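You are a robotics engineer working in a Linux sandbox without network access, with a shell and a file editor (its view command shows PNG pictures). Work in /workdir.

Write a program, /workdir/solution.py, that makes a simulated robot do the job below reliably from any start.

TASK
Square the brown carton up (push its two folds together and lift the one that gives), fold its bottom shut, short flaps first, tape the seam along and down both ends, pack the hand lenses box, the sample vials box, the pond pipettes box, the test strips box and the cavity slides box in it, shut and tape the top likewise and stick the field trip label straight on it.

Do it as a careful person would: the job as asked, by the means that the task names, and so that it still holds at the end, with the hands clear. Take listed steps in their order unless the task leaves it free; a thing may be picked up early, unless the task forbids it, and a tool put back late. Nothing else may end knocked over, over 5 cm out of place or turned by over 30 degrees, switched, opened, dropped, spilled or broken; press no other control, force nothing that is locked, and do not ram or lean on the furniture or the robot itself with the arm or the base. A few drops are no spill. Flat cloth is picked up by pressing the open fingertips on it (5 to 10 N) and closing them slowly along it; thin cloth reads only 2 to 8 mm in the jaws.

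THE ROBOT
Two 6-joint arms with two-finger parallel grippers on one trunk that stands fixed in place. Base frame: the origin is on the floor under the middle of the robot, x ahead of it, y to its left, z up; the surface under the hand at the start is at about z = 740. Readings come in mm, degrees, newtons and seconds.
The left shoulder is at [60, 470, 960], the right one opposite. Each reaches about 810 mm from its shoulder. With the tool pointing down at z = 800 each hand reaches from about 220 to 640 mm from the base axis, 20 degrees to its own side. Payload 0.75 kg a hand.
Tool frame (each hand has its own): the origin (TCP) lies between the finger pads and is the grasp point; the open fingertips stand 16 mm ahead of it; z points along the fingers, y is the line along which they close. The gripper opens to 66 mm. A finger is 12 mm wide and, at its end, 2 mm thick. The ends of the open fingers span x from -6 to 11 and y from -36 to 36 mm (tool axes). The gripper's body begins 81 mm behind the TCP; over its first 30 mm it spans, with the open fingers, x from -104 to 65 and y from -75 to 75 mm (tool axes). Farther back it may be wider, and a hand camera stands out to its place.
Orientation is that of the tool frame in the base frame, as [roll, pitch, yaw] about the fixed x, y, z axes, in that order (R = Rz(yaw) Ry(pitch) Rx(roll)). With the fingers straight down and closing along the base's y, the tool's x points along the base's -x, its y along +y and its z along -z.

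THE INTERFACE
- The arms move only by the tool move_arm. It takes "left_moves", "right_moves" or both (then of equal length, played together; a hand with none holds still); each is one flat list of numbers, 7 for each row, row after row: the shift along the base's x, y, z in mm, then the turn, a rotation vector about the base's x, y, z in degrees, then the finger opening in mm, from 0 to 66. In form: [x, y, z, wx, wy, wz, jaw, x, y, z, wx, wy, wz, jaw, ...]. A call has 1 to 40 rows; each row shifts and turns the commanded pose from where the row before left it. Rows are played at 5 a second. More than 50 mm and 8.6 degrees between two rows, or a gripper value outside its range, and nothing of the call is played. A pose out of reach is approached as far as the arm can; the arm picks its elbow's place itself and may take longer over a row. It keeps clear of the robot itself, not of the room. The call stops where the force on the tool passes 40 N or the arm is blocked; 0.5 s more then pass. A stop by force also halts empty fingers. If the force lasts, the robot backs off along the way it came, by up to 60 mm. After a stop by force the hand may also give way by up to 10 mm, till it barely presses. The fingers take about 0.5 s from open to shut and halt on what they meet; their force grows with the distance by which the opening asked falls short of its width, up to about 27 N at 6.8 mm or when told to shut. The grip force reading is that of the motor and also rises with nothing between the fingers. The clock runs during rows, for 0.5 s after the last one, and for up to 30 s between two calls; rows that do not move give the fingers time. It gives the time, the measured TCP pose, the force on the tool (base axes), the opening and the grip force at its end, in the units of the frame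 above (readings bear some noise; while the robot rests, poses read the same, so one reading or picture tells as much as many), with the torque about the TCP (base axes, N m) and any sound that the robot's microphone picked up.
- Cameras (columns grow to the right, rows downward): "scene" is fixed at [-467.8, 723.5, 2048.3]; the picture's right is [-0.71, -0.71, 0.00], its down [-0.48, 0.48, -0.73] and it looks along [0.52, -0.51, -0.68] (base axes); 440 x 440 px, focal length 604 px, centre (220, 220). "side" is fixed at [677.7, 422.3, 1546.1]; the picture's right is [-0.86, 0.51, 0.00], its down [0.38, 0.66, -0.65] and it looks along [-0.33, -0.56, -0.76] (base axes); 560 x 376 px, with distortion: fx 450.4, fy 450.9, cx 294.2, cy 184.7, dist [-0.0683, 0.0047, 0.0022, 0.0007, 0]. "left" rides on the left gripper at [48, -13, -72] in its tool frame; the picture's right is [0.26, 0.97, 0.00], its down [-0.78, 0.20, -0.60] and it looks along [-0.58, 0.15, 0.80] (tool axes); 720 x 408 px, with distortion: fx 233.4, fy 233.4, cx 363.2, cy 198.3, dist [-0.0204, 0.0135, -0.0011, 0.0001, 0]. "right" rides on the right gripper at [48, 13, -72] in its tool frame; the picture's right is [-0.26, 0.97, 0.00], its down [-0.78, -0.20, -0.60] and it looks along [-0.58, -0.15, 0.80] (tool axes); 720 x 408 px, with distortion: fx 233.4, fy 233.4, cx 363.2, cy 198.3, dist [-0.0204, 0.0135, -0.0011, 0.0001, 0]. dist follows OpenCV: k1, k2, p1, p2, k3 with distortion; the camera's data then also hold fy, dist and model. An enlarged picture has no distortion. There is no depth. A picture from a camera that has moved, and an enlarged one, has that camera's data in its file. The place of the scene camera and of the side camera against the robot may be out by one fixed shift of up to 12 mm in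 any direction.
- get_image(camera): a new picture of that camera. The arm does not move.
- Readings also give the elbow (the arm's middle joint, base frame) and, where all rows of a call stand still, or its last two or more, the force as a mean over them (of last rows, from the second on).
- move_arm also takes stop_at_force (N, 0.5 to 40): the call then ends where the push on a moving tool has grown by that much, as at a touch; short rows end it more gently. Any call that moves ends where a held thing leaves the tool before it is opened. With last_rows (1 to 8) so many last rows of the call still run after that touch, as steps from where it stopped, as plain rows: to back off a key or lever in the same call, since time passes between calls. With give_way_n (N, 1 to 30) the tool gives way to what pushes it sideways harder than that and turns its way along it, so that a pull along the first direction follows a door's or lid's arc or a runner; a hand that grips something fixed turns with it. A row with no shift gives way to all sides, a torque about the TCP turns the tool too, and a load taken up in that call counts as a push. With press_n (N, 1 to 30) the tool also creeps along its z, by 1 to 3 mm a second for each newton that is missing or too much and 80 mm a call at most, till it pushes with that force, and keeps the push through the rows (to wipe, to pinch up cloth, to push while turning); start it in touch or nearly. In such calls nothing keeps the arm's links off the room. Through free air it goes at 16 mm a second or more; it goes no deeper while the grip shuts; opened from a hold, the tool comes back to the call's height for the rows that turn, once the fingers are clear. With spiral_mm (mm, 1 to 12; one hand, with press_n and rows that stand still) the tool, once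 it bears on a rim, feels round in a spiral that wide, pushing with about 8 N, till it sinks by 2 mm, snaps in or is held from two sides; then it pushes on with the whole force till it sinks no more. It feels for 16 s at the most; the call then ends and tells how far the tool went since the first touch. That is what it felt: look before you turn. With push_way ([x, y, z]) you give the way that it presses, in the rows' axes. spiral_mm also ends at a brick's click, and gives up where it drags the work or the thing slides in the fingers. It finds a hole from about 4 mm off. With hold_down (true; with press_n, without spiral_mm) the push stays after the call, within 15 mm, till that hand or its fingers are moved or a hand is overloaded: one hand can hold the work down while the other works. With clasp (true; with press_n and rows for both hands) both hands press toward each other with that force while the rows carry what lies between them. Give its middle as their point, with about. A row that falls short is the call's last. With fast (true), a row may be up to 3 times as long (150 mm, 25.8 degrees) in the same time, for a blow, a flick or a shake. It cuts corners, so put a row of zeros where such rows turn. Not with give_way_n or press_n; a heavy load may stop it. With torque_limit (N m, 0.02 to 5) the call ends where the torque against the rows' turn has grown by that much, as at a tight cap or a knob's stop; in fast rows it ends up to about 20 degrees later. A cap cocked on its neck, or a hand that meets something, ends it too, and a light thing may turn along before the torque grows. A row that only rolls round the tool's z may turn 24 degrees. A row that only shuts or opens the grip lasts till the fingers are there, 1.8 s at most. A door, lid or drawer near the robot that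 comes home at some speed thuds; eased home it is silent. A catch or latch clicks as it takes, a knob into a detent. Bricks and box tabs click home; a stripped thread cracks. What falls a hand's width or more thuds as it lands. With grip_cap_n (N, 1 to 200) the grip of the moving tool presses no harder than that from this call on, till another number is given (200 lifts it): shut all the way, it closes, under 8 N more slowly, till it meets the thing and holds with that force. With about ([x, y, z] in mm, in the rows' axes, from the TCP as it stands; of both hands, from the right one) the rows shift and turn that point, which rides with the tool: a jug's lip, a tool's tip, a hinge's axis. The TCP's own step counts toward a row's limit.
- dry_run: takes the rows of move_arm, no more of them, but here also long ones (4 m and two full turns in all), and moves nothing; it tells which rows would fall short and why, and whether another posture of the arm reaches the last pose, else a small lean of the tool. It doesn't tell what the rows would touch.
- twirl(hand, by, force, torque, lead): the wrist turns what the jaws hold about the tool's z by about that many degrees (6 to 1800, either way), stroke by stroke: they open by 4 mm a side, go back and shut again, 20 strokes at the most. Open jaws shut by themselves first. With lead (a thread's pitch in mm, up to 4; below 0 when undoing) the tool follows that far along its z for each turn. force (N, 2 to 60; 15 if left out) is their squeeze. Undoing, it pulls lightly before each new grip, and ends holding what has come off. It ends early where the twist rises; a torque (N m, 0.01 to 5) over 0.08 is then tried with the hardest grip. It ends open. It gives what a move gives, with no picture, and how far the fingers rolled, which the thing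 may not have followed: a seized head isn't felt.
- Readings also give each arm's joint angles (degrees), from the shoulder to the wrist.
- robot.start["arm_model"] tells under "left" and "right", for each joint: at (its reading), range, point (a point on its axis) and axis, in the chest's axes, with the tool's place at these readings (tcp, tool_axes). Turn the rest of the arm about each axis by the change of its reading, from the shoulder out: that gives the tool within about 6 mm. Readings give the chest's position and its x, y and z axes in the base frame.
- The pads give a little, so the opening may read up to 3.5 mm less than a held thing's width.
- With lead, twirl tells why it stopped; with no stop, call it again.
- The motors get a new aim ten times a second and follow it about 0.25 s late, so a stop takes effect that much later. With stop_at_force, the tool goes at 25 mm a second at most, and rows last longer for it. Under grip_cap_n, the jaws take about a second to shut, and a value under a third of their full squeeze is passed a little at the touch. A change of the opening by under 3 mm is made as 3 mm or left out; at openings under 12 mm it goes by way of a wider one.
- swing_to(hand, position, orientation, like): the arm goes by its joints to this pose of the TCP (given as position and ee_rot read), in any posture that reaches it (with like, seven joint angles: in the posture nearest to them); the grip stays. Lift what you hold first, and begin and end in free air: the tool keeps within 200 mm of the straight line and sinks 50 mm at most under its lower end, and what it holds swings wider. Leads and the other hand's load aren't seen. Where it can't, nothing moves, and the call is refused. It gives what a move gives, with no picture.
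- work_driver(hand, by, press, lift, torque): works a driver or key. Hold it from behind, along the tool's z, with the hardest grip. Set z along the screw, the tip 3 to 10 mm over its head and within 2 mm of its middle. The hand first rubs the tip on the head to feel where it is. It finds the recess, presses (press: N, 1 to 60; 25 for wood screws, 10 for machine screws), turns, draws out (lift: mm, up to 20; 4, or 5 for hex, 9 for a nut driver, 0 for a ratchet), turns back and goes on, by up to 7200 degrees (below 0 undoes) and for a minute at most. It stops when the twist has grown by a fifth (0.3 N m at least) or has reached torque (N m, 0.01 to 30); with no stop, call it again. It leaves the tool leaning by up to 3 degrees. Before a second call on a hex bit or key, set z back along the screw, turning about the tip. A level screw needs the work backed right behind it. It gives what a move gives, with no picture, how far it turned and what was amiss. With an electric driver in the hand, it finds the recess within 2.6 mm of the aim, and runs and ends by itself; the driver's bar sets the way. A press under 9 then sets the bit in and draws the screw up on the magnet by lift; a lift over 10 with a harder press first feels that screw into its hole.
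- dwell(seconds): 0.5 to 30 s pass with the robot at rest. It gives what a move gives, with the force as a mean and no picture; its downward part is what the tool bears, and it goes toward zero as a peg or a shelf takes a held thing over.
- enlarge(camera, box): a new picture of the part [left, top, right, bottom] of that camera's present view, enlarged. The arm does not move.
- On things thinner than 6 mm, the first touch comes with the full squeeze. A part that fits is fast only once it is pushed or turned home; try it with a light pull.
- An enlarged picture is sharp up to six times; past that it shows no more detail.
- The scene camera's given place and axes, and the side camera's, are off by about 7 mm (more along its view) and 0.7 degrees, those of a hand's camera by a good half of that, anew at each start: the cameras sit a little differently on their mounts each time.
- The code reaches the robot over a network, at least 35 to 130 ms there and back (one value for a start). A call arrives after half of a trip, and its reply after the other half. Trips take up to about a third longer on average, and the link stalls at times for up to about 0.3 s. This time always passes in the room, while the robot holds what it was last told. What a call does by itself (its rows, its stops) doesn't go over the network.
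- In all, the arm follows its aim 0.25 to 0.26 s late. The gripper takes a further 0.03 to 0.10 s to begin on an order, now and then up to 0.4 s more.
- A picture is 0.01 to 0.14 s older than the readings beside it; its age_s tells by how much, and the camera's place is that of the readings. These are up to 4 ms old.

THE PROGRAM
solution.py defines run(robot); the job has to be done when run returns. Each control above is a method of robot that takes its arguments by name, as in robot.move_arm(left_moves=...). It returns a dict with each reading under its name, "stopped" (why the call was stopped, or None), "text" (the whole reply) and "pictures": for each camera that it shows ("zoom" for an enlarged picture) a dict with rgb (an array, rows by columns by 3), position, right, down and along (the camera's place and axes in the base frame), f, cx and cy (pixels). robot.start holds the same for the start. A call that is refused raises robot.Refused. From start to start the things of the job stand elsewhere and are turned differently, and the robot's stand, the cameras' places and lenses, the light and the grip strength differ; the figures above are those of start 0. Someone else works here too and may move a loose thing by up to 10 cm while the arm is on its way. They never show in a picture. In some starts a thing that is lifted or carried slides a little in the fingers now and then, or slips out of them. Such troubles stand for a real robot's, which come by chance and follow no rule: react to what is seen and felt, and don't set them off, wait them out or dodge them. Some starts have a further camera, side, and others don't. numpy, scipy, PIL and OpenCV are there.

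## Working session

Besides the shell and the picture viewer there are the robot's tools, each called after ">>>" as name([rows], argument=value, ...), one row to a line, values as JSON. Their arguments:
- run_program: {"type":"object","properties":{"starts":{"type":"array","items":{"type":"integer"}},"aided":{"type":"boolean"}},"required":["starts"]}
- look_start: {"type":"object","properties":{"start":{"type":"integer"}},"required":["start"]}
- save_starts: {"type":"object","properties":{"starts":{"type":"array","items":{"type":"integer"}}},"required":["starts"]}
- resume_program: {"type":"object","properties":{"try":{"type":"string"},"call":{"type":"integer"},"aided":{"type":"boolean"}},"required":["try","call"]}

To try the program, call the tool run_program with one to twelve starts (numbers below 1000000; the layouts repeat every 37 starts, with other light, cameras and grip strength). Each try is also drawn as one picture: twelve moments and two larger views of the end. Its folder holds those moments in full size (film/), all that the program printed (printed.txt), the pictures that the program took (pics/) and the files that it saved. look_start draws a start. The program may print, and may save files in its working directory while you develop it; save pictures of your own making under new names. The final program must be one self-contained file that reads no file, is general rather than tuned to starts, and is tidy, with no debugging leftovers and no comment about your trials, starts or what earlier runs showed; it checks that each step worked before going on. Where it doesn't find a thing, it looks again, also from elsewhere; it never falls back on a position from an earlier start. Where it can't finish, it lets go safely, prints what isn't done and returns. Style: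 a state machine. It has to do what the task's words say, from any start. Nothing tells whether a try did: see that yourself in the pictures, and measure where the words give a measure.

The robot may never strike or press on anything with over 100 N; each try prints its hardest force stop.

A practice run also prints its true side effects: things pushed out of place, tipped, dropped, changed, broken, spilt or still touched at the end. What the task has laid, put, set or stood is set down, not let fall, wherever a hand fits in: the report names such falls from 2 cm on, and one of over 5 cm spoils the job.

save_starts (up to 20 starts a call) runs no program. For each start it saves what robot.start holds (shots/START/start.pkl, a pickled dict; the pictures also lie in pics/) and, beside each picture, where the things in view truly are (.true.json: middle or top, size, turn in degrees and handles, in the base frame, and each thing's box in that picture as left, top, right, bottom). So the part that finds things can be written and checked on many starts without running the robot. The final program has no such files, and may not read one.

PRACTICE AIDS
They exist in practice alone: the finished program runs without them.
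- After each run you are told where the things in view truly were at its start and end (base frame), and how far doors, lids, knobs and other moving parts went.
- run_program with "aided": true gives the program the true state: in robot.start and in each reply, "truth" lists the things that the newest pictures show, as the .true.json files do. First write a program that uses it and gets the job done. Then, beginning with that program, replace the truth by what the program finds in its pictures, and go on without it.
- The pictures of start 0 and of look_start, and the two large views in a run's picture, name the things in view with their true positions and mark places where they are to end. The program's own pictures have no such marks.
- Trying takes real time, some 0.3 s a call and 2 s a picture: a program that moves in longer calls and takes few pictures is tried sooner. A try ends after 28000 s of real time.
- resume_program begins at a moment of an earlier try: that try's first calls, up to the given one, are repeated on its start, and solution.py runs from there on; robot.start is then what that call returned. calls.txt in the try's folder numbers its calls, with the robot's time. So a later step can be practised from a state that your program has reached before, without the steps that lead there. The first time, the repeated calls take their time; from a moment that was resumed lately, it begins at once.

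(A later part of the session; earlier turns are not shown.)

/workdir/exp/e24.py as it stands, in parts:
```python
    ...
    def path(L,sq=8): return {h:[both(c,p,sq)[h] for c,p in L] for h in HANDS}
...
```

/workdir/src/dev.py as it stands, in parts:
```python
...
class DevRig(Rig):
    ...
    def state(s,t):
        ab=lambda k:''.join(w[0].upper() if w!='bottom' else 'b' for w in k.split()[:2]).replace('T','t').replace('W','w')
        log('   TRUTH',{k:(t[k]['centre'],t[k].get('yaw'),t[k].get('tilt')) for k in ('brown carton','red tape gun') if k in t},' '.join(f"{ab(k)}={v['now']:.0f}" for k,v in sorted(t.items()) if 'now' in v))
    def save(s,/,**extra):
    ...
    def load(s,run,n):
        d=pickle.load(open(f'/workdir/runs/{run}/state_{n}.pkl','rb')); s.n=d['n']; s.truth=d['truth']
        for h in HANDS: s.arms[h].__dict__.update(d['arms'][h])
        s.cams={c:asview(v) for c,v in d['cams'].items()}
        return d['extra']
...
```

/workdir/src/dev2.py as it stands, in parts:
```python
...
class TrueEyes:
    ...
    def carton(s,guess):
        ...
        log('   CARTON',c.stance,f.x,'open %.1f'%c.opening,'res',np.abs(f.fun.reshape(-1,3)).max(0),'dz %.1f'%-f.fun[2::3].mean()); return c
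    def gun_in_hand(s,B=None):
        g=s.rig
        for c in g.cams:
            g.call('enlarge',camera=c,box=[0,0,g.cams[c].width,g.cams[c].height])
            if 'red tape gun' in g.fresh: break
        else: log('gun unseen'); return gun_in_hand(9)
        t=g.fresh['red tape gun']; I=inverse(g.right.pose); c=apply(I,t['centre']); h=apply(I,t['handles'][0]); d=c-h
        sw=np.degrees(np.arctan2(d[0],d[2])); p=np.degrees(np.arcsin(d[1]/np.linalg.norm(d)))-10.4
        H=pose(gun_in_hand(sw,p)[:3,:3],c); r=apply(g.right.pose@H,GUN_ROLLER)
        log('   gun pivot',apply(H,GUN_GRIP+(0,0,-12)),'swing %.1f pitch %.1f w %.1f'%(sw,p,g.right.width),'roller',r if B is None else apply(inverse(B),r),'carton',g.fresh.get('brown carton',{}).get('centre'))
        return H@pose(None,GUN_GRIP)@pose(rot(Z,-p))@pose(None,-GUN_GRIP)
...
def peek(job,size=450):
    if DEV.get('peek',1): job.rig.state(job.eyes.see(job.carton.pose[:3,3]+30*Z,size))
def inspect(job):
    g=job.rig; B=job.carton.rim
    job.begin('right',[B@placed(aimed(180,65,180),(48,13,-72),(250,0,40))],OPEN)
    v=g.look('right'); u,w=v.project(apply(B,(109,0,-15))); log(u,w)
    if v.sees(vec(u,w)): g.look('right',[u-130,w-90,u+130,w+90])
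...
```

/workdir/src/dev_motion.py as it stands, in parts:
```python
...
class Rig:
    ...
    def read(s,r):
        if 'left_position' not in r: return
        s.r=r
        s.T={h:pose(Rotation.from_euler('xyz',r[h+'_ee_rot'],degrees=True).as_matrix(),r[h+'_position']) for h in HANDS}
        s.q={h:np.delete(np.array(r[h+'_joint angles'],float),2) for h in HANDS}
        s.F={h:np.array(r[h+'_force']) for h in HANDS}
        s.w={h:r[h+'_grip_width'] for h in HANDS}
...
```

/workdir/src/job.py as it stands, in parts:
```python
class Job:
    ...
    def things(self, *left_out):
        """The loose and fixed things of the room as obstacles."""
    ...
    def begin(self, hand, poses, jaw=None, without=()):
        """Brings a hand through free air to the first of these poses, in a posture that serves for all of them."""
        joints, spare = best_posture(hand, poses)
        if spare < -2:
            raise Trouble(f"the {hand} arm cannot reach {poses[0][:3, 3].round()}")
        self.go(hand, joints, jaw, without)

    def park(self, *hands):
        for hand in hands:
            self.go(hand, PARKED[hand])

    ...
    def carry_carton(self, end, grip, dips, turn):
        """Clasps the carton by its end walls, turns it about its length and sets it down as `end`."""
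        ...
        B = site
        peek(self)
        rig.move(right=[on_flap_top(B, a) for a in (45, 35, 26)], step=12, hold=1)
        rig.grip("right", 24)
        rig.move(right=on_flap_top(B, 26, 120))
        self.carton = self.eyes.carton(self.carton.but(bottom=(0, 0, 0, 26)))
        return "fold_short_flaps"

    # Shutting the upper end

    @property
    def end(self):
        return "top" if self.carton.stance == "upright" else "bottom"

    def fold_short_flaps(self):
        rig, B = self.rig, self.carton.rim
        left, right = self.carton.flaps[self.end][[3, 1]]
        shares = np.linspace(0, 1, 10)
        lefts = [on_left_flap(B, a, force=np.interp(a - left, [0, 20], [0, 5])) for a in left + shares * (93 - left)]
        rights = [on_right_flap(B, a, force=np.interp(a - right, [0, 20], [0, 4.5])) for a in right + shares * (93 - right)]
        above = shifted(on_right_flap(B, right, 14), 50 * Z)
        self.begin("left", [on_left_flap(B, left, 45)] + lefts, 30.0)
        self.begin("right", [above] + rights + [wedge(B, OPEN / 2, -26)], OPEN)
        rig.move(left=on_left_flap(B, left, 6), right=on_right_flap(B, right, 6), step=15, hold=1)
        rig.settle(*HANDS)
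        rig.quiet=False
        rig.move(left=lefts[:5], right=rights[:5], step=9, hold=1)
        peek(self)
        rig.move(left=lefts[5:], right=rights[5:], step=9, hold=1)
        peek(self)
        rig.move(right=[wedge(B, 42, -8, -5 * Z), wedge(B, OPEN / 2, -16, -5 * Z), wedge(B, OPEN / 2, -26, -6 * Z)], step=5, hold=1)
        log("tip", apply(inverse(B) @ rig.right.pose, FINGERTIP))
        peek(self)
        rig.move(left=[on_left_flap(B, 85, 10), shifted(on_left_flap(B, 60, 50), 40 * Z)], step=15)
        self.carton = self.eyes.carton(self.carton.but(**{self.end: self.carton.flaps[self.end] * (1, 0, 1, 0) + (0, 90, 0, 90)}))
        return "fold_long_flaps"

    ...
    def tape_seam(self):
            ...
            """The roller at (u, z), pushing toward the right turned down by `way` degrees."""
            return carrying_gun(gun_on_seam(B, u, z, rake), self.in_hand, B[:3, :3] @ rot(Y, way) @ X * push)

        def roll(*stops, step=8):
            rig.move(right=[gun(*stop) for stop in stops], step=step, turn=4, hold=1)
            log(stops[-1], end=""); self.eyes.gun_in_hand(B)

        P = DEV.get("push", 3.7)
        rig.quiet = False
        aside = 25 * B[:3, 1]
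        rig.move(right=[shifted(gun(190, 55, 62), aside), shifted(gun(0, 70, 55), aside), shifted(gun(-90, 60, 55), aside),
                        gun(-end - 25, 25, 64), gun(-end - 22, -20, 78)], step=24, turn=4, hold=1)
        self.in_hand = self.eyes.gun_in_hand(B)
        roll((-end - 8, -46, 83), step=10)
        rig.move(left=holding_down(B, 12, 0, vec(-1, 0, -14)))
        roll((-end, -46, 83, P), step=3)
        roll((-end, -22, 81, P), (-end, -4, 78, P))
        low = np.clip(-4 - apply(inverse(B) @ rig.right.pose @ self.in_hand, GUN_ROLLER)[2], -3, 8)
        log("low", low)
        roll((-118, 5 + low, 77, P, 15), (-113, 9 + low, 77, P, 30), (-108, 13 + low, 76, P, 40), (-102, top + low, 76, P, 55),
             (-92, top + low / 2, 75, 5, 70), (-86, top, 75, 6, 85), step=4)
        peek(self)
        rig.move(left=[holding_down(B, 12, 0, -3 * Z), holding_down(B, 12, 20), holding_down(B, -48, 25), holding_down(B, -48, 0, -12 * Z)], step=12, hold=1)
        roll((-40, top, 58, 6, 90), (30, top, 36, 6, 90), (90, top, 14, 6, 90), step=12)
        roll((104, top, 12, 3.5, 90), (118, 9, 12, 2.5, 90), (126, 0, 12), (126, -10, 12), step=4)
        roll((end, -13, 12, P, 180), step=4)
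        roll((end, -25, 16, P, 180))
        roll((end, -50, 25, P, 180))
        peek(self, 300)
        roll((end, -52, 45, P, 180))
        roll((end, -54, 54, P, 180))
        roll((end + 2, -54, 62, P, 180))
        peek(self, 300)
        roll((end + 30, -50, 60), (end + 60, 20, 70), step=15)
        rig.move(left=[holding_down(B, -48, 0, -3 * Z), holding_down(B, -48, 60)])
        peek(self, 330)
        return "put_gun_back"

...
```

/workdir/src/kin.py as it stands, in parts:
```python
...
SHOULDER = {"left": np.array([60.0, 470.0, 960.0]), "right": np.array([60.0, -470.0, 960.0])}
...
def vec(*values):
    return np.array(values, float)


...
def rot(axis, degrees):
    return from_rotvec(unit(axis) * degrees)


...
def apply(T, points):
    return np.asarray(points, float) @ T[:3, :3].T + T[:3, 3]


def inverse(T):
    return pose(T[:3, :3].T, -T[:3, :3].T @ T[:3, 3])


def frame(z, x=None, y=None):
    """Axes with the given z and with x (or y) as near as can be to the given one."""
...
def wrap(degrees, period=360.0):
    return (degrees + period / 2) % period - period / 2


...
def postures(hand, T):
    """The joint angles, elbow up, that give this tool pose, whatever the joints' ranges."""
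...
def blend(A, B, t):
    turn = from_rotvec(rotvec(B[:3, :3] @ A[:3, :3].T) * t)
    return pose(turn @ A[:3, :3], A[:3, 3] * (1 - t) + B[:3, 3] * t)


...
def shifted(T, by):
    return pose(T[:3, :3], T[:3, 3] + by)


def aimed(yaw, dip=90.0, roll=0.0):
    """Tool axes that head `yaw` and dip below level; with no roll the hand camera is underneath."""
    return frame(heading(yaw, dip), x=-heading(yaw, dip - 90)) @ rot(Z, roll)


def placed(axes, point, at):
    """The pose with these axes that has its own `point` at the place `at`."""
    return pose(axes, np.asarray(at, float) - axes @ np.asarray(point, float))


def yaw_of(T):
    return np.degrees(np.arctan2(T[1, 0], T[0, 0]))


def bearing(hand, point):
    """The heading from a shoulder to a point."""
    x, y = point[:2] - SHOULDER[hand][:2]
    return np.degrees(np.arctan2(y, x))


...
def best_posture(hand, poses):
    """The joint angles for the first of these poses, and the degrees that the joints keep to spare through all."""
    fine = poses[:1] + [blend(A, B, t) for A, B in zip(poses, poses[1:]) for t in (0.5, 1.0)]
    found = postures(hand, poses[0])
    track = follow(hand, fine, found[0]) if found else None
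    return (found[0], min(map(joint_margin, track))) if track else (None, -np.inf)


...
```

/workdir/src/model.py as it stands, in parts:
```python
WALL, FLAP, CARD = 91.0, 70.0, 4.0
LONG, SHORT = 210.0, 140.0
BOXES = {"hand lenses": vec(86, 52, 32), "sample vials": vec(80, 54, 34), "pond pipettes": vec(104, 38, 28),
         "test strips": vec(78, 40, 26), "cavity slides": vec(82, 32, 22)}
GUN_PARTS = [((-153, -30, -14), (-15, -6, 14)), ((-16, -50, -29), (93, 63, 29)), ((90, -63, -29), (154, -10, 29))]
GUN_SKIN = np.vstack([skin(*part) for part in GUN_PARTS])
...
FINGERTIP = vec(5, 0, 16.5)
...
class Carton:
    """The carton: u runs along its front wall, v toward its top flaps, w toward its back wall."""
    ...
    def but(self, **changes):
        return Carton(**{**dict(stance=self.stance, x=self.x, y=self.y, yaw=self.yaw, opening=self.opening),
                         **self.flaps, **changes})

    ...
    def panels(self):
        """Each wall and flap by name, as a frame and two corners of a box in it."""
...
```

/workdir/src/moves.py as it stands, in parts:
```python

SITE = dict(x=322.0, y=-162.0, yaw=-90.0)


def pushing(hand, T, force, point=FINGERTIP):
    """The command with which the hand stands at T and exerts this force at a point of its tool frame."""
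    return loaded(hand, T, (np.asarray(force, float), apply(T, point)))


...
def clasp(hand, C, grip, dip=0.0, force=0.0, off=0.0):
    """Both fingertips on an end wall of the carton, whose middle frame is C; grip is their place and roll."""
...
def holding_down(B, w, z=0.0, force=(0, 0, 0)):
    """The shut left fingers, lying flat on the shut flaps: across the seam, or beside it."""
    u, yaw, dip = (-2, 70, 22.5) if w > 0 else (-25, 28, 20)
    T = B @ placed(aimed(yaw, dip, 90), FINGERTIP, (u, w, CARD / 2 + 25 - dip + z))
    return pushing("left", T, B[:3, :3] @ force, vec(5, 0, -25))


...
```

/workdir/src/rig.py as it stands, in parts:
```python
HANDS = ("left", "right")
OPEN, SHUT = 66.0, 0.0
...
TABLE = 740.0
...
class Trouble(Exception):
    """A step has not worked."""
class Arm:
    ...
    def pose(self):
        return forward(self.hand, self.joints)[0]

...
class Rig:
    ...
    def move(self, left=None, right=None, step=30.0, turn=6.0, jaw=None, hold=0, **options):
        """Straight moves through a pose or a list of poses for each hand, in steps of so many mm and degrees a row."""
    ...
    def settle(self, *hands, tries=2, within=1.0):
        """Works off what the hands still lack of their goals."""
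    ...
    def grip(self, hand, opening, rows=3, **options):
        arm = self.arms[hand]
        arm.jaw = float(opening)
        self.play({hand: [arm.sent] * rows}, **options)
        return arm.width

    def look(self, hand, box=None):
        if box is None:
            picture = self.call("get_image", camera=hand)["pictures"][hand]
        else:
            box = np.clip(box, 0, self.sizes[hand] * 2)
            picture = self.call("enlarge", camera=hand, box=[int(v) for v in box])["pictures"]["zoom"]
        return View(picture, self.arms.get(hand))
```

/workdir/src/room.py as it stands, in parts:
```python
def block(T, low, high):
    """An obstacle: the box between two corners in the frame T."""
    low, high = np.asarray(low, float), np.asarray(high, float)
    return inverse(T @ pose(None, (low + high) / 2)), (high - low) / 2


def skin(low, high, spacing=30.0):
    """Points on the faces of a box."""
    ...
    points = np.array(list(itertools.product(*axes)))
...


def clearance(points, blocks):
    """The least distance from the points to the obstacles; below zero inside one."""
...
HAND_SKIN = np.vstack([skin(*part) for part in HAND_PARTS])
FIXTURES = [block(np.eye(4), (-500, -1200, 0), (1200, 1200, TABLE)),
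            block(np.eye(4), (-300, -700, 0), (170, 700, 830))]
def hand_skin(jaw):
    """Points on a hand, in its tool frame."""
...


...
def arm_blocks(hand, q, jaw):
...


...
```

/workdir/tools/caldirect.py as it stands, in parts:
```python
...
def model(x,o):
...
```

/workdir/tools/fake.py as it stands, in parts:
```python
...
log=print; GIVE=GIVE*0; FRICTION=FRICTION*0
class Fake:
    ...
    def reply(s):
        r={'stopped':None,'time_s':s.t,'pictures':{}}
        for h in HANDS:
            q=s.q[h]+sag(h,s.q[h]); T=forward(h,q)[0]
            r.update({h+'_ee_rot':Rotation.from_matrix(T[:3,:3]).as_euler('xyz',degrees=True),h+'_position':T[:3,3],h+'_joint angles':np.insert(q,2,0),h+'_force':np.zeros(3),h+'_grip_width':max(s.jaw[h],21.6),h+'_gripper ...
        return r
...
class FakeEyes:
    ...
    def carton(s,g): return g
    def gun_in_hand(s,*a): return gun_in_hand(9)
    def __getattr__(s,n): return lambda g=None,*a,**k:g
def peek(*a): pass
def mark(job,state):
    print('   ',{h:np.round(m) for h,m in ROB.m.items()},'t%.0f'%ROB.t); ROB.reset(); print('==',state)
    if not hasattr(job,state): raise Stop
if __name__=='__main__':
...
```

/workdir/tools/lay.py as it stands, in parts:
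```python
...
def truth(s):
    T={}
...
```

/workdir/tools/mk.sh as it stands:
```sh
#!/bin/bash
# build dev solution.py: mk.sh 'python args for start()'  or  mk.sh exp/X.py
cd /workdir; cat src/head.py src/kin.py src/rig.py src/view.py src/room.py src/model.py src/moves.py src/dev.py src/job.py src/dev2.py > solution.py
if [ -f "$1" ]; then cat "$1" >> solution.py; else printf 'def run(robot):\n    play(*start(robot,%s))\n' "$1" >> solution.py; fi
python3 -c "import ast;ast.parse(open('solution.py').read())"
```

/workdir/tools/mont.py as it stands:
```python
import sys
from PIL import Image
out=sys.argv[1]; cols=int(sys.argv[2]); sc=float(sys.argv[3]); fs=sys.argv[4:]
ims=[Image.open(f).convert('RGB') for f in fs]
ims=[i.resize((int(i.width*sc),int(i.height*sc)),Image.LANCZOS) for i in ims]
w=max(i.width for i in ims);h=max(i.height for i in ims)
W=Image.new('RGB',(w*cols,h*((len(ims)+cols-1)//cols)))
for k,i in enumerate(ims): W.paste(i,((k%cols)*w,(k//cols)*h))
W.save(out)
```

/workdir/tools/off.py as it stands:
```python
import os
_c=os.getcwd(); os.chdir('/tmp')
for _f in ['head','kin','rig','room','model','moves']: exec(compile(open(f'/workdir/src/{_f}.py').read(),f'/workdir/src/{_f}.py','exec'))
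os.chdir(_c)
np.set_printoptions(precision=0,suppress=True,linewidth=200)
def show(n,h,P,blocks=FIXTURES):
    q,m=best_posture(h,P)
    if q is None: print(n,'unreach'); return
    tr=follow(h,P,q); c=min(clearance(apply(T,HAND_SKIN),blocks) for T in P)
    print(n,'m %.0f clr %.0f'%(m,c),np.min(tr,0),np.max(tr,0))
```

View /workdir/tmp/a.png

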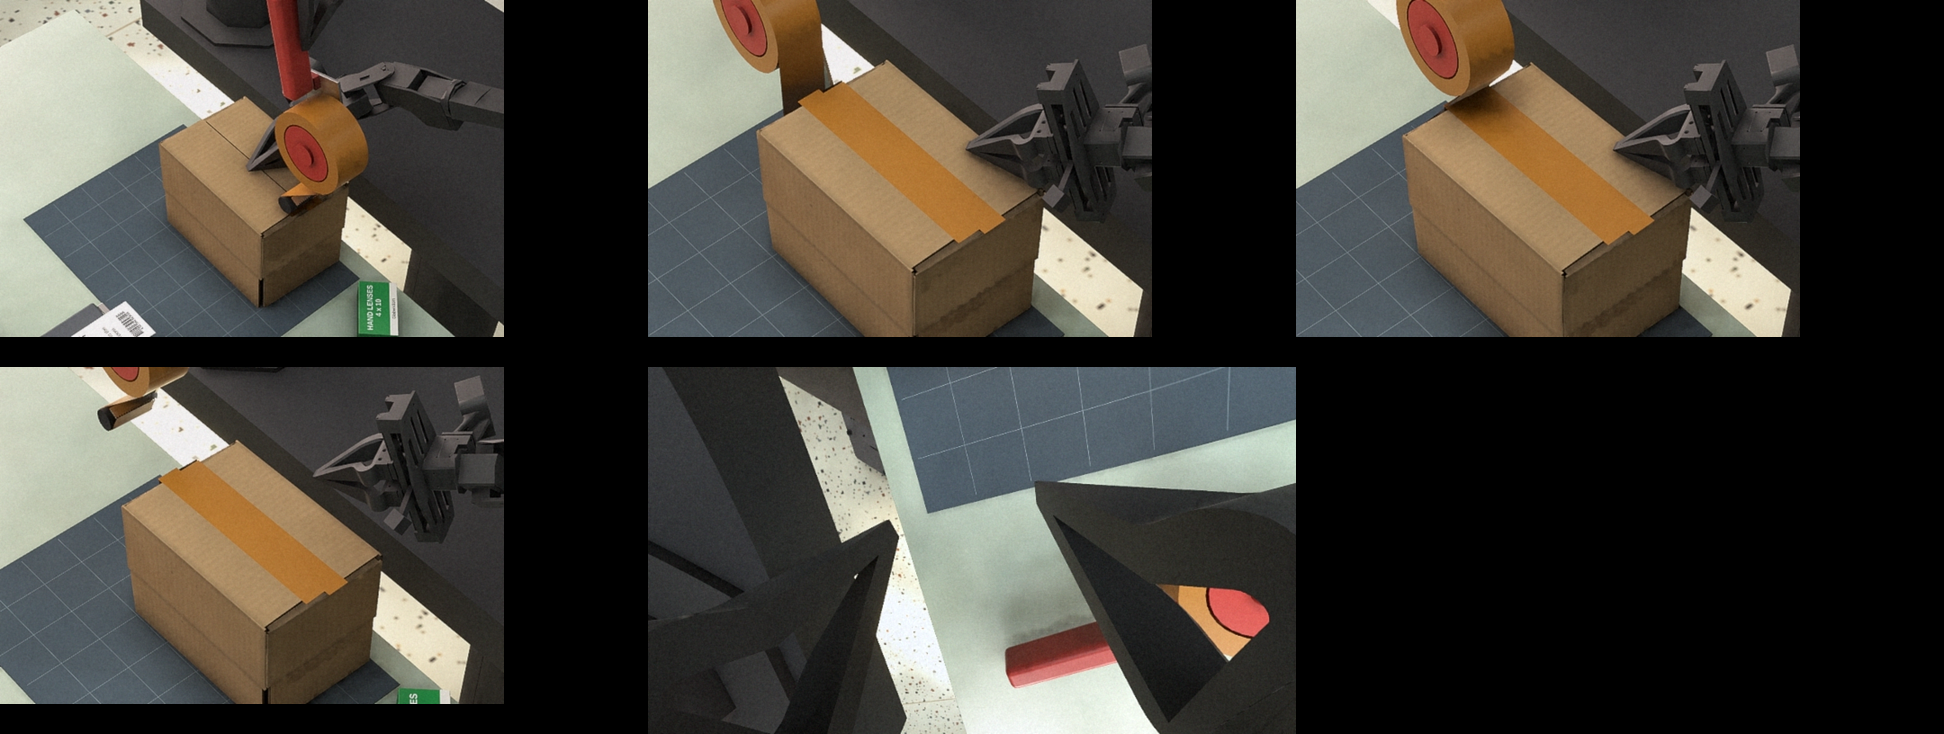

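```bash
cd /workdir
cat tools/lay.py | head -30; cat > /tmp/reach.py <<'E'
exec(open('/workdir/tools/off.py').read())
import sys; sys.path.insert(0,'/workdir/tools'); from lay import truth
def grips(T,size):
    for tw in (0,-12,12,-24,24):
      for side in (0,-7,7,-14,14):
        for lean in (0,-15,15,-30,30,-42,42,-55,55):
          for flip in (0,180):
            if size[1]/np.cos(np.radians(tw))+10*abs(np.tan(np.radians(tw)))>59: continue
            R=rot(Z,tw)@rot(Y,lean)@rot(X,side)@frame(-Z,x=X)@rot(Z,flip)
            yield abs(tw)/6+abs(side)/4+abs(lean)/15,(tw,side,lean,flip),T@placed(R,FINGERTIP,(0,0,size[2]/2-14))
miss=0
for s in range(37):
    t=truth(s); out=[]
    for k,size in BOXES.items():
        if k+' box' not in t: out.append('?'); continue
        b=t[k+' box']; T=pose(rot(Z,b['yaw']),b['centre']); d=np.linalg.norm(T[:2,3]-SHOULDER['left'][:2])
        for c,p,G in sorted(grips(T,size),key=lambda x:x[0]):
            if best_posture('left',[G,shifted(G,30*Z)])[1]>2 and clearance(apply(G,HAND_SKIN),FIXTURES)>8: break
        else: p='NONE'
        out.append(f"{b['centre'][0]:.0f},{b['centre'][1]:.0f} d{d:.0f}"+('' if p[:3]==(0,0,0) else f' {p[:3]}'))
    print(s,' | '.join(out))
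E
python3 /tmp/reach.py
```

```text
import json,pickle,glob,numpy as np,cv2
def truth(s):
    T={}
    for f in glob.glob(f'/workdir/shots/{s}/pics/*.true.json'):
        for t in json.load(open(f))['things']: T[t['name']]=t
    return T
def ortho(p,z=740,x0=100,x1=900,y0=-850,y1=500,s=2.5):
    ys,xs=np.meshgrid(np.arange(y1,y0,-s),np.arange(x1,x0,-s))
    d=np.stack([xs,ys,np.full_like(xs,z)],-1)-p['position']
    a=d@p['along'];u=d@p['right']/a;v=d@p['down']/a
    if p.get('dist') is not None:
        k=p['dist'];r=u*u+v*v;g=1+k[0]*r+k[1]*r*r;u,v=u*g,v*g
    return cv2.remap(p['rgb'],(p['cx']+p['f']*u).astype('f'),(p['cy']+p['f']*v).astype('f'),cv2.INTER_LINEAR)
if __name__=='__main__':
    import sys
    ims=[]
    for s in map(int,sys.argv[1:]):
        st=pickle.load(open(f'/workdir/shots/{s}/start.pkl','rb'))
        a=ortho(st['pictures']['scene'],s=3.5);b=ortho(st['pictures']['side'],s=3.5)
        im=np.maximum(a,b)
        for x in range(200,900,100): cv2.line(im,(0,int((900-x)/3.5)),(6,int((900-x)/3.5)),(255,0,0))
        for y in range(-800,500,100): cv2.line(im,(int((500-y)/3.5),0),(int((500-y)/3.5),14 if y==0 else 6),(255,0,0))
        cv2.putText(im,str(s),(10,30),0,.8,(255,0,0),2);ims.append(im)
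    while len(ims)%4: ims.append(ims[0]*0)
    cv2.imwrite('/workdir/tmp/a.png',np.vstack([np.hstack(ims[i:i+4]) for i in range(0,len(ims),4)])[...,::-1])
0 578,86 d645 (0, -14, 0) | 413,18 d574 | 253,156 d369 | 377,168 d438 | 273,33 d486
1 466,359 d421 | 312,255 d331 | 403,153 d467 | 482,235 d483 | 661,203 d658 (0, 0, 30)
2 535,-9 d675 NON | 540,93 d610 (0, 0, 15) | 365,237 d384 | 292,42 d487 | 390,66 d522
3 301,65 d471 | 374,-25 d586 | 400,89 d511 | 520,184 d542 | 500,88 d583
4 314,55 d487 | 539,153 d574 | 361,176 d421 | 380,287 d369 | 492,39 d610 (0, 7, 0)
5 285,153 d389 | 513,109 d579 | 389,139 d467 | 267,290 d274 | 290,66 d465
6 368,31 d536 | 491,51 d601 (0, 0, 15) | 417,201 d447 | 288,131 d409 | 293,253 d318
7 546,43 d647 (0, 0, -30) | 409,133 d485 | 219,67 d433 | 285,196 d355 | 420,255 d419
8 283,62 d465 | 438,75 d547 | 421,240 d428 | 286,250 d315 | 590,115 d638 (0, 0, 15)
9 351,74 d491 | 476,155 d522 | 451,321 d418 | 287,205 d349 | 600,100 d655 (0, 0, -30)
10 260,22 d491 | 495,161 d534 | 245,262 d278 | 484,49 d598 | 401,137 d477
11 427,16 d584 | 528,55 d625 (0, -14, 0) | 455,187 d486 | 348,-28 d575 | 264,0 d512
12 373,65 d512 | 575,70 d652 (0, 0, 15) | 431,216 d450 | 524,245 d516 | 332,171 d404
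13 329,5 d537 | 505,170 d537 | 325,234 d355 | 246,144 d375 | 538,14 d661 (0, 7, -30)
14 561,188 d575 | 441,94 d535 | 420,205 d447 | 276,224 d327 | 327,83 d470
15 380,184 d429 | 465,81 d562 | 517,231 d516 | 593,173 d610 (0, 0, 15) | 317,314 d301
16 455,65 d566 | 407,191 d445 | 648,90 d700 NON | 357,71 d497 | 529,150 d568
17 310,114 d435 | 274,245 d311 | 394,274 d387 | 558,225 d555 | 572,91 d637 (0, -14, 0)
18 337,88 d472 | 476,81 d570 | 401,225 d420 | 293,188 d366 | 528,201 d540
19 250,277 d271 | 545,250 d533 | 590,98 d648 (0, 0, -15) | 400,270 d394 | 350,138 d441
20 274,91 d435 | 497,127 d556 | 317,188 d382 | 247,304 d250 | 407,80 d522
21 294,125 d417 | 587,192 d596 | 318,249 d340 | 502,106 d573 | 415,109 d506
22 444,207 d465 | 544,71 d627 (0, -14, 0) | 551,-41 d709 (-12, -14, -42) | 308,209 d360 | 376,47 d528
23 252,51 d461 | 533,204 d543 | 386,285 d375 | 253,236 d303 | 357,166 d425
24 345,168 d415 | 367,62 d511 | 400,298 d381 | 228,116 d392 | 550,163 d578
25 351,-2 d554 | 351,176 d414 | 631,123 d668 (0, 0, -30) | 464,130 d528 | 461,50 d581
26 419,115 d505 | 284,110 d424 | 609,206 d609 (0, 0, 15) | 268,257 d298 | 398,295 d381
27 248,51 d459 | 558,86 d629 (0, 0, 15) | 286,198 d354 | 409,63 d536 | 341,77 d483
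28 283,63 d464 | 558,-19 d698 NON | 432,147 d493 | 289,-74 d590 | 406,-23 d602 (0, 0, -15)
29 455,38 d585 | 361,205 d401 | 376,27 d544 | 531,145 d572 | 238,67 d441 (0, 0, -15)
30 272,85 d440 | 627,67 d696 (0, 0, 30) | 300,239 d333 | 539,254 d525 | 485,101 d563
31 326,172 d399 | 479,251 d473 | 341,303 d327 | 494,135 d548 | 640,183 d647 (0, 14, 15)
32 438,313 d409 | 420,135 d492 | 271,125 d404 | 357,277 d354 | 561,144 d598 (0, -7, 0)
33 290,63 d467 | 530,49 d631 (0, 0, 15) | 323,217 d365 | 223,159 d351 | 428,19 d582
34 250,130 d389 | 524,131 d575 | 385,229 d405 | 478,266 d465 | 228,288 d248 (0, 0, 15)
35 399,181 d445 | 381,29 d545 | 527,25 d645 (0, -7, -15) | 287,149 d393 | 267,38 d479
36 448,163 d495 | 313,28 d509 | 364,176 d423 | 269,188 d351 | 566,118 d616 (0, 0, 15)
```

```bash
cd /workdir && cat >> src/moves.py <<'E'


def in_flap(B, side, angle, force=0.0, lift=0.0):
    """A fingertip on the inner face of an upper flap that leans outward by this angle; the hand and its command."""
    hand, out, hinge, axes = {"left": ("left", -X, (-LONG / 2, 0, -CARD), aimed(10, 65)),
                              "right": ("right", X, (LONG / 2, 0, -CARD), aimed(170, 65)),
                              "near": ("left", -Y, (-25, -SHORT / 2, 0), aimed(35, 58)),
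                              "far": ("right", Y, (-25, SHORT / 2, 0), aimed(200, 70))}[side]
    flap = rot(np.cross(Z, out), angle)
    return pushing(hand, B @ placed(axes, FINGERTIP, hinge + flap @ Z * 48 + Z * lift), B[:3, :3] @ flap @ out * force)
E
cat > /tmp/flip.py <<'E'
exec(open('/workdir/tools/off.py').read())
C0=Carton('bottom up',**SITE); C1=C0.but(stance='upright')
for turn in (-180,180):
  for roll in (1,-1):
    for d0,d1 in ((-25,30),(-25,38),(-12,35),(0,35)):
      for h in HANDS:
        P=[clasp(h,shifted(C0.pose,25*Z),(15,0,roll),d0,off=50)]
        for t in np.linspace(0,1,9):
            C=shifted(blend(C0.pose,C1.pose@pose(rot(X,-turn)),0)@pose(rot(X,turn*t)),Z*(30-(t>.8)*35))
            P.append(clasp(h,C,(15,0,roll),d0+(d1-d0)*t))
        P+= [clasp(h,C1.pose,(15,0,roll),d1),clasp(h,shifted(C1.pose,25*Z),(15,0,roll),d1,off=55)]
        show(f'{turn} {roll} {d0} {d1} {h}',h,P)
B=C1.rim
for a,b,m in (('left','right',65),('near','far',92)):
    L=[in_flap(B,a,-28,0,50)]+[in_flap(B,a,k) for k in np.linspace(-28,m,7)]; R=[in_flap(B,b,-28,0,50)]+[in_flap(B,b,k) for k in np.linspace(-28,m,7)]
    show(a,'left',L); show(b,'right',R)
    print([round(clearance(apply(l,hand_skin(0)),arm_blocks('right',postures('right',r)[0],0))) for l,r in zip(L,R)])
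    print([round(clearance(apply(l,HAND_SKIN),[block(*p) for p in C1.panels().values()])) for l in L[:3]+R[:3]])
E
python3 /tmp/flip.py
```

```text
-180 1 -25 30 left m 25 clr 18 [  47.   28.  102.  103.   33. -140.] [ 56.  42. 114. 149.  66.  53.]
-180 1 -25 30 right m 22 clr 18 [ -10.   13.  134.   70.   60. -153.] [  2.  31. 150.  96.  90.  31.]
-180 1 -25 38 left m 18 clr 40 [  47.   28.   99.   81.   27. -140.] [ 58.  42. 115. 156.  67.  76.]
-180 1 -25 38 right m 22 clr 40 [ -10.    8.  135.   67.   53. -153.] [  6.  32. 153. 100.  90.  41.]
-180 1 -12 35 left m 14 clr 32 [  45.   28.  100.   90.   28. -155.] [ 59.  43. 115. 161.  69.  67.]
-180 1 -12 35 right m 12 clr 32 [ -13.   10.  137.   68.   56. -163.] [  4.  34. 154. 103.  92.  37.]
-180 1 0 35 left m 6 clr 32 [  44.   27.  100.   90.   26. -162.] [ 61.  45. 116. 169.  74.  67.]
-180 1 0 35 right m 4 clr 32 [ -14.    7.  135.   68.   56. -171.] [  4.  38. 156. 109.  96.  37.]
-180 -1 -25 30 left m -61 clr 37 [ 46.  29. 101. 100.  33.  38.] [ 57.  42. 114. 150.  66. 236.]
-180 -1 -25 30 right m -38 clr 37 [-11.  11. 135.  70.  60.  25.] [  3.  32. 152.  97.  90. 213.]
-180 -1 -25 38 left m -85 clr 34 [46. 28. 97. 78. 25. 38.] [ 60.  42. 115. 158.  67. 260.]
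-180 -1 -25 38 right m -48 clr 34 [-11.   6. 136.  67.  52.  25.] [  7.  33. 155. 101.  90. 223.]
-180 -1 -12 35 left m -75 clr 19 [45. 27. 99. 87. 27. 24.] [ 60.  43. 116. 163.  69. 250.]
-180 -1 -12 35 right m -44 clr 19 [-14.   8. 137.  69.  55.  15.] [  5.  35. 155. 104.  92. 219.]
-180 -1 0 35 left m -75 clr 3 [44. 26. 99. 87. 24. 17.] [ 62.  47. 117. 171.  75. 250.]
-180 -1 0 35 right m -44 clr 3 [-14.   5. 135.  69.  55.   7.] [  5.  40. 158. 110.  96. 219.]
180 1 -25 30 left m -148 clr 18 [  45.   28.   97.  103.   33. -323.] [  53.   43.  113.  143.   67. -133.]
180 1 -25 30 right m -169 clr 18 [ -10.   13.  129.   70.   60. -344.] [   2.   33.  144.   93.   91. -151.]
180 1 -25 38 left m -132 clr 40 [  44.   28.   93.   81.   28. -307.] [  53.   44.  113.  141.   68. -133.]
180 1 -25 38 right m -161 clr 40 [ -10.    8.  126.   67.   53. -336.] [   6.   34.  144.   92.   93. -151.]
180 1 -12 35 left m -138 clr 32 [  44.   31.   92.   90.   30. -313.] [  53.   46.  115.  135.   70. -151.]
180 1 -12 35 right m -164 clr 32 [ -13.   10.  124.   67.   56. -339.] [   4.   36.  140.   88.   94. -163.]
180 1 0 35 left m -138 clr 32 [  43.   31.   89.   88.   30. -313.] [  53.   50.  114.  135.   76. -159.]
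180 1 0 35 right m -164 clr 32 [ -14.   10.  121.   65.   56. -339.] [   4.   40.  140.   86.   99. -171.]
180 -1 -25 30 left m 26 clr 49 [  45.   29.   95.  100.   33. -140.] [ 52.  44. 114. 142.  67.  44.]
180 -1 -25 30 right m 13 clr 49 [ -11.   11.  128.   70.   60. -162.] [  3.  33. 143.  93.  92.  27.]
180 -1 -25 38 left m 22 clr 52 [  44.   29.   91.   78.   28. -123.] [ 54.  45. 114. 140.  68.  44.]
180 -1 -25 38 right m 21 clr 52 [ -11.    6.  124.   67.   52. -154.] [  7.  34. 143.  92.  93.  27.]
180 -1 -12 35 left m 23 clr 30 [  43.   30.   90.   87.   30. -131.] [ 53.  47. 115. 135.  70.  28.]
180 -1 -12 35 right m 18 clr 30 [ -14.    8.  122.   67.   55. -157.] [  5.  37. 140.  88.  95.  15.]
180 -1 0 35 left m 19 clr 8 [  42.   30.   86.   86.   30. -131.] [ 53.  51. 114. 135.  76.  20.]
180 -1 0 35 right m 18 clr 8 [ -14.    8.  119.   65.   55. -157.] [  5.  41. 140.  86.  99.   7.]
left m 30 clr 113 [ 58.  30.  61.   9.  40. -31.] [ 62.  40.  87.  14.  58. -21.]
right m 32 clr 113 [ 17.  -7. 126.  26.  38. -91.] [ 30.  -1. 138.  37.  48. -66.]
[41, 41, 66, 91, 117, 140, 159, 173]
[81, 38, 50, 81, 38, 50]
near m 27 clr 34 [ 74.  41.  56. -22.  39.  23.] [ 81.  43.  71. -12.  53.  40.]
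far m 36 clr 142 [ 34.  17.  83.  21.  58. -87.] [ 39.  34.  97.  23.  66. -79.]
[20, 20, 33, 59, 87, 111, 126, 131]
[56, 13, 24, 72, 22, 28]
```

```bash
cd /workdir && cat >> src/moves.py <<'E'


def box_grips(size, upright=False):
    """Ways to take a box, the plainest first: the tool in the box's frame before and after the jaws have squared it."""
    def tool(twist, tip, lean, turn):
        axes = rot(Z, twist) @ rot(Y, lean) @ rot(X, tip) @ frame(-Z, x=X) @ rot(Z, turn)
        return placed(axes, FINGERTIP, (0, 0, size[2] / 2 - 14))

    ways = itertools.product((0, -12, 12, -24, 24), (0, -7, 7, -14, 14), (0, -15, 15, -30, 30, -42, 42), (0, 180))
    for twist, tip, lean, turn in sorted(ways, key=lambda w: abs(w[0]) / 6 + abs(w[1]) / 4 + abs(w[2]) / 15):
        if upright and (tip or lean) or size[1] / np.cos(np.radians(twist)) + abs(twist) / 5 > 59:
            continue
        yield tool(twist, tip, lean, turn), tool(0, 0, lean, turn)


def packed(B, name):
    """Where a box is set down in the carton whose rim frame is B."""
    u, floor, lean = PACKING[name]
    _, width, height = BOXES[name]
    z = floor - WALL + height / 2 + width / 2 * abs(np.sin(np.radians(lean)))
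    return B @ pose(rot(Y, lean) @ rot(Z, 90), (u, 0, z))
E
python3 - <<'E'
s=open('src/model.py').read()
s=s.replace('GUN_PARTS =','''PACKING = {"hand lenses": (-62, 6, 11), "sample vials": (3, 2, 0), "pond pipettes": (63, 6, -7),
           "test strips": (-58, 38, 0), "cavity slides": (3, 36, 0)}
GUN_PARTS =''',1)
open('src/model.py','w').write(s)
s=open('src/moves.py').read()
s=s.replace('SITE = dict(x=322.0, y=-162.0, yaw=-90.0)\n','''SITE = dict(x=322.0, y=-162.0, yaw=-90.0)
RELAY = vec(292, 58, TABLE)
BOX_GRIP_N, FULL_GRIP_N = 12, 200
''')
open('src/moves.py','w').write(s)
s=open('src/job.py').read()
s=s.replace('''    # Shutting the upper end
''','''    def turn_upright(self):
        self.carry_carton(self.carton.but(stance="upright", **SITE), (15, 0, -1), (-20, 36), 180)
        return "splay_flaps"

    def splay_flaps(self):
        """Bends the top flaps outward, two at a time, so that the hand fits between them."""
        rig = self.rig
        for sides, farthest in ((("left", "right"), (66, 66)), (("near", "far"), (80, 92))):
            B = self.carton.rim

            def both(angles, lift=0.0, force=0.0):
                return {hand: [in_flap(B, side, min(a, most), force * (a > 0), lift) for a in angles]
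                        for hand, side, most in zip(HANDS, sides, farthest)}

            arc = np.linspace(-28, max(farthest), 11)
            for hand in HANDS:
                self.begin(hand, both([-28], 60)[hand] + both(arc)[hand], SHUT)
            rig.move(**both(arc, force=4), step=12, hold=2)
            peek(self)
            rig.move(**both([60, 45, 30]), step=15)
            rig.move(**both([20], 70))
            rest = -0.6 * (np.array(farthest) - 12)
            self.carton.flaps["top"][[3, 1] if "left" in sides else [2, 0]] = rest
            self.carton = self.eyes.carton(self.carton)
        return "pack_boxes"

    # The boxes

    def plan_carry(self, hand, name, places, upright=False):
        """A grip on the box that serves where it lies and at one of the places, or None."""
        T, others, fingers = self.boxes[name], self.things(name), hand_skin(OPEN)
        for grab, held in box_grips(BOXES[name], upright):
            pick = T @ grab
            if best_posture(hand, [shifted(pick, 60 * Z), pick])[1] < 3 or clearance(apply(pick, fingers), others) < 3:
                continue
            for place in places:
                put = place @ held
                if upright:
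                    if put[:3, 0] @ X < 0:
                        return grab, held, place
                elif best_posture(hand, [shifted(put, 60 * Z), put])[1] > 3 and clearance(apply(put, fingers), others) > 6:
                    return grab, held, place
        return None

    def carry_box(self, hand, name, plan, over=60.0):
        """Takes a box and sets it down at the planned place."""
        rig, (grab, held, place), size = self.rig, plan, BOXES[name]
        pick = self.boxes[name] @ grab
        self.begin(hand, [shifted(pick, 60 * Z), pick], OPEN)
        self.boxes[name] = self.eyes.box(name, self.boxes[name], hand)
        pick = self.boxes[name] @ grab
        rig.move(**{hand: shifted(pick, 22 * Z)}, step=20)
        rig.settle(hand, tries=1, within=2.0)
        rig.move(**{hand: pick}, step=10, hold=1)
        width = rig.grip(hand, SHUT, rows=6, grip_cap_n=BOX_GRIP_N)
        log("   width", name, width, rig.arms[hand].squeeze)
        if abs(width - size[1]) > 5:
            raise Trouble(f"the {name} box is not in the jaws")
        rig.move(**{hand: [shifted(pick, 12 * Z), shifted(self.boxes.pop(name) @ held, 60 * Z)]}, step=15)
        self.load[hand] = apply(inverse(held), skin(-size / 2, size / 2))
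        put = place @ held
        self.begin(hand, [shifted(put, over * Z), put])
        rig.move(**{hand: shifted(put, 40 * Z)}, step=20, hold=1)
        rig.settle(hand, tries=1, within=1.5)
        rig.move(**{hand: [shifted(put, 10 * Z), shifted(put, -2 * Z)]}, step=8, hold=1)
        log("   put", apply(inverse(put), rig.arms[hand].pose[:3, 3]))
        rig.grip(hand, min(size[1] + 9, OPEN), grip_cap_n=FULL_GRIP_N)
        rig.move(**{hand: [shifted(put, 25 * Z), shifted(put, over * Z)]}, step=20)
        self.boxes[name], self.load[hand] = place, np.zeros((0, 3))

    def shift_box(self, name, places):
        for hand in HANDS:
            plan = self.plan_carry(hand, name, places)
            if plan:
                if hand == "right":
                    self.park("left")
                self.carry_box(hand, name, plan)
                return
        raise Trouble(f"no hand can take the {name} box")

    def clear(self, zone, but=None):
        """Moves the boxes that lie in a zone to free places on the left."""
        for name in [name for name in self.boxes if name != but]:
            size = BOXES[name]
            if clearance(apply(self.boxes[name], skin(-size / 2, size / 2)), [zone]) < 0:
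                spots = [vec(x, y, TABLE + size[2] / 2) for y in range(190, 431, 40) for x in range(260, 541, 40)]
                places = [pose(rot(Z, bearing("left", at)), at) for at in spots]
                points, others = skin(-size / 2 + (0, 0, size[2]), size / 2), self.things(name)[1:]
                self.shift_box(name, [T for T in places if clearance(apply(T, points), others) > 35])

    def pack_boxes(self):
        name = next((name for name in BOXES if name in self.boxes), None)
        if name is None:
            self.park(*HANDS)
            return "fold_short_flaps"
        place = packed(self.carton.rim, name)
        plan = self.plan_carry("right", name, [place, place @ pose(rot(Z, 180))], upright=True)
        if plan:
            self.park("left")
            self.carry_box("right", name, plan, over=125.0)
            del self.boxes[name]
            peek(self, 330)
            self.carton = self.eyes.carton(self.carton)
        else:
            self.clear(block(pose(None, RELAY), (-58, -70, -10), (58, 70, 50)), but=name)
            self.shift_box(name, [pose(rot(Z, yaw), RELAY + Z * BOXES[name][2] / 2) for yaw in (80, -100, 110, -70, 50, -130)])
        return "pack_boxes"

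    # Shutting the upper end
''')
s=s.replace('''        rig.move(left=holding_down(B, 12, 0, vec(-1, 0, -14)))
        roll((-end, -46, 83, P), step=3)
        roll((-end, -22, 81, P), (-end, -4, 78, P))''','''        rig.move(left=holding_down(B, 12, 0, vec(-2, 0, -19)))
        roll((-end, -46, 83, 6), step=3)
        roll((-end, -22, 81, 6), (-end, -4, 78, 6))''')
s=s.replace("roll((-118, 5 + low, 77, P, 15), (-113, 9 + low, 77, P, 30)","roll((-118, 5 + low, 77, 5, 15), (-113, 9 + low, 77, 4, 30)")
s=s.replace('''        roll((end, -13, 12, P, 180), step=4)
        roll((end, -25, 16, P, 180))
        roll((end, -50, 25, P, 180))
        peek(self, 300)
        roll((end, -52, 45, P, 180))
        roll((end, -54, 54, P, 180))
        roll((end + 2, -54, 62, P, 180))
        peek(self, 300)
''','''        B = shifted(B, -6 * B[:3, 1])
        roll((end, -13, 12, 4.5, 180), step=4)
        roll((end, -25, 16, 4.5, 180), (end, -50, 25, 4.5, 180))
        roll((end, -52, 45, 4.5, 180), (end, -54, 54, 4.5, 180), (end + 2, -54, 62, 4.5, 180))
''')
open('src/job.py','w').write(s)
s=open('src/dev2.py').read()
s=s.replace("aimed(180,65,180),(48,13,-72),(250,0,40))","aimed(180,42),(48,13,-72),(270,0,40))")
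s=s.replace("    def gun_in_hand(s,B=None):",'''    def box(s,name,guess,hand):
        g=s.rig; g.look(hand); t=g.fresh.get(name+' box')
        if not t: log('box unseen',name); return guess
        log('   box',name,t['centre'],t['yaw'],t.get('tilt'),'was',guess[:3,3])
        return pose(rot(Z,yaw_of(guess)+wrap(t['yaw']-yaw_of(guess),180)),t['centre'])
    def gun_in_hand(s,B=None):''')
s=s.replace("' '.join(f\"{ab(k)}","XX") if False else s
open('src/dev2.py','w').write(s)
s=open('tools/fake.py').read()
s=s.replace("    def gun_in_hand(s,*a)","    def box(s,name,g,hand): ROB.w=BOXES[name][1]; return g\n    def gun_in_hand(s,*a)")
s=s.replace("max(s.jaw[h],21.6)","max(s.jaw[h],getattr(s,'w',21.6))").replace("def peek(*a): pass","def peek(*a): pass\ninspect=peek")
s=s.replace("    if not hasattr(job,state): raise Stop","    ROB.w=21.6\n    if not hasattr(job,state): raise Stop")
open('tools/fake.py','w').write(s)
E
python3 tools/fake.py 8 2>&1 | grep -v "^(\|^span\|^low\|^level\|^tip" | tail -62
```

```text
    {'left': array([ 99, 999]), 'right': array([27., 32.])} t67
== fold_short_flaps
    {'left': array([24., 43.]), 'right': array([ 35., 174.])} t87
== fold_long_flaps
    {'left': array([14., 78.]), 'right': array([31., 80.])} t121
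== fetch_gun
    {'left': array([ 99, 999]), 'right': array([27., 49.])} t145
== tape_seam
== put_gun_back
    {'left': array([ 99, 999]), 'right': array([27., 94.])} t198
== turn_upright
    {'left': array([11.,  9.]), 'right': array([19., 35.])} t229
== splay_flaps
    {'left': array([27., 56.]), 'right': array([32., 92.])} t259
== pack_boxes
   width hand lenses 52.0 0
   put [ 0.  -0.4  2. ]
    {'left': array([ 34., 178.]), 'right': array([10., 53.])} t282
== pack_boxes
   width sample vials 54.0 0
   put [-0.  0.  2.]
    {'left': array([18., 56.]), 'right': array([ 99, 999])} t300
== pack_boxes
   width sample vials 54.0 0
   put [ 0. -0.  2.]
    {'left': array([ 43., 126.]), 'right': array([10., 58.])} t323
== pack_boxes
   width pond pipettes 38.0 0
   put [-0.  0.  2.]
    {'left': array([32., 53.]), 'right': array([ 99, 999])} t341
== pack_boxes
   width pond pipettes 38.0 0
   put [0.  0.2 2. ]
    {'left': array([ 43., 122.]), 'right': array([ 9., 55.])} t365
== pack_boxes
   width test strips 40.0 0
   put [-0.  0.  2.]
    {'left': array([26., 44.]), 'right': array([ 99, 999])} t382
== pack_boxes
   width test strips 40.0 0
   put [ 0. -0.  2.]
    {'left': array([ 42., 120.]), 'right': array([ 9., 55.])} t406
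== pack_boxes
   width cavity slides 32.0 0
   put [-0.6  0.   2. ]
    {'left': array([ 7., 57.]), 'right': array([ 99, 999])} t432
== pack_boxes
   width cavity slides 32.0 0
   put [ 0. -0.  2.]
    {'left': array([ 39., 114.]), 'right': array([ 9., 53.])} t456
== pack_boxes
    {'left': array([ 46., 299.]), 'right': array([ 46., 209.])} t460
== fold_short_flaps
    {'left': array([20., 78.]), 'right': array([ 41., 114.])} t481
== fold_long_flaps
    {'left': array([ 7., 22.]), 'right': array([30., 10.])} t517
== fetch_gun
    {'left': array([ 99, 999]), 'right': array([27., 49.])} t541
== tape_seam
== put_gun_back
    {'left': array([ 99, 999]), 'right': array([27., 94.])} t594
== stick_label
```

```bash
cd /workdir && sed -i 's/^        rig.quiet = False$//; s/^        rig.quiet=False$//' src/job.py && tools/mk.sh "'066_start8',135,stop='fold_short_flaps'"
cat > tools/last.sh <<'E'
#!/bin/bash
# show log + montage of the latest run: last.sh cols scale [pattern]
cd /workdir; d=${RUN:+runs/$RUN}; d=${d:-$(ls -d runs/* | sort -V | tail -1)}; echo $d; cat $d/log.txt | sed 's/np.float64//g; s/gun pivot \[[^]]*\]//; s/brown carton/C/g; s/red tape gun/G/' | grep -v ^SAVED | cut -c1-260; grep -A40 Traceback $d/printed.txt | tail -5
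python3 tools/mont.py tmp/a.png ${1:-4} ${2:-0.7} $(ls $d/show/*.png | grep -E "${3:-.}")
E
```

```text
(no output)
```

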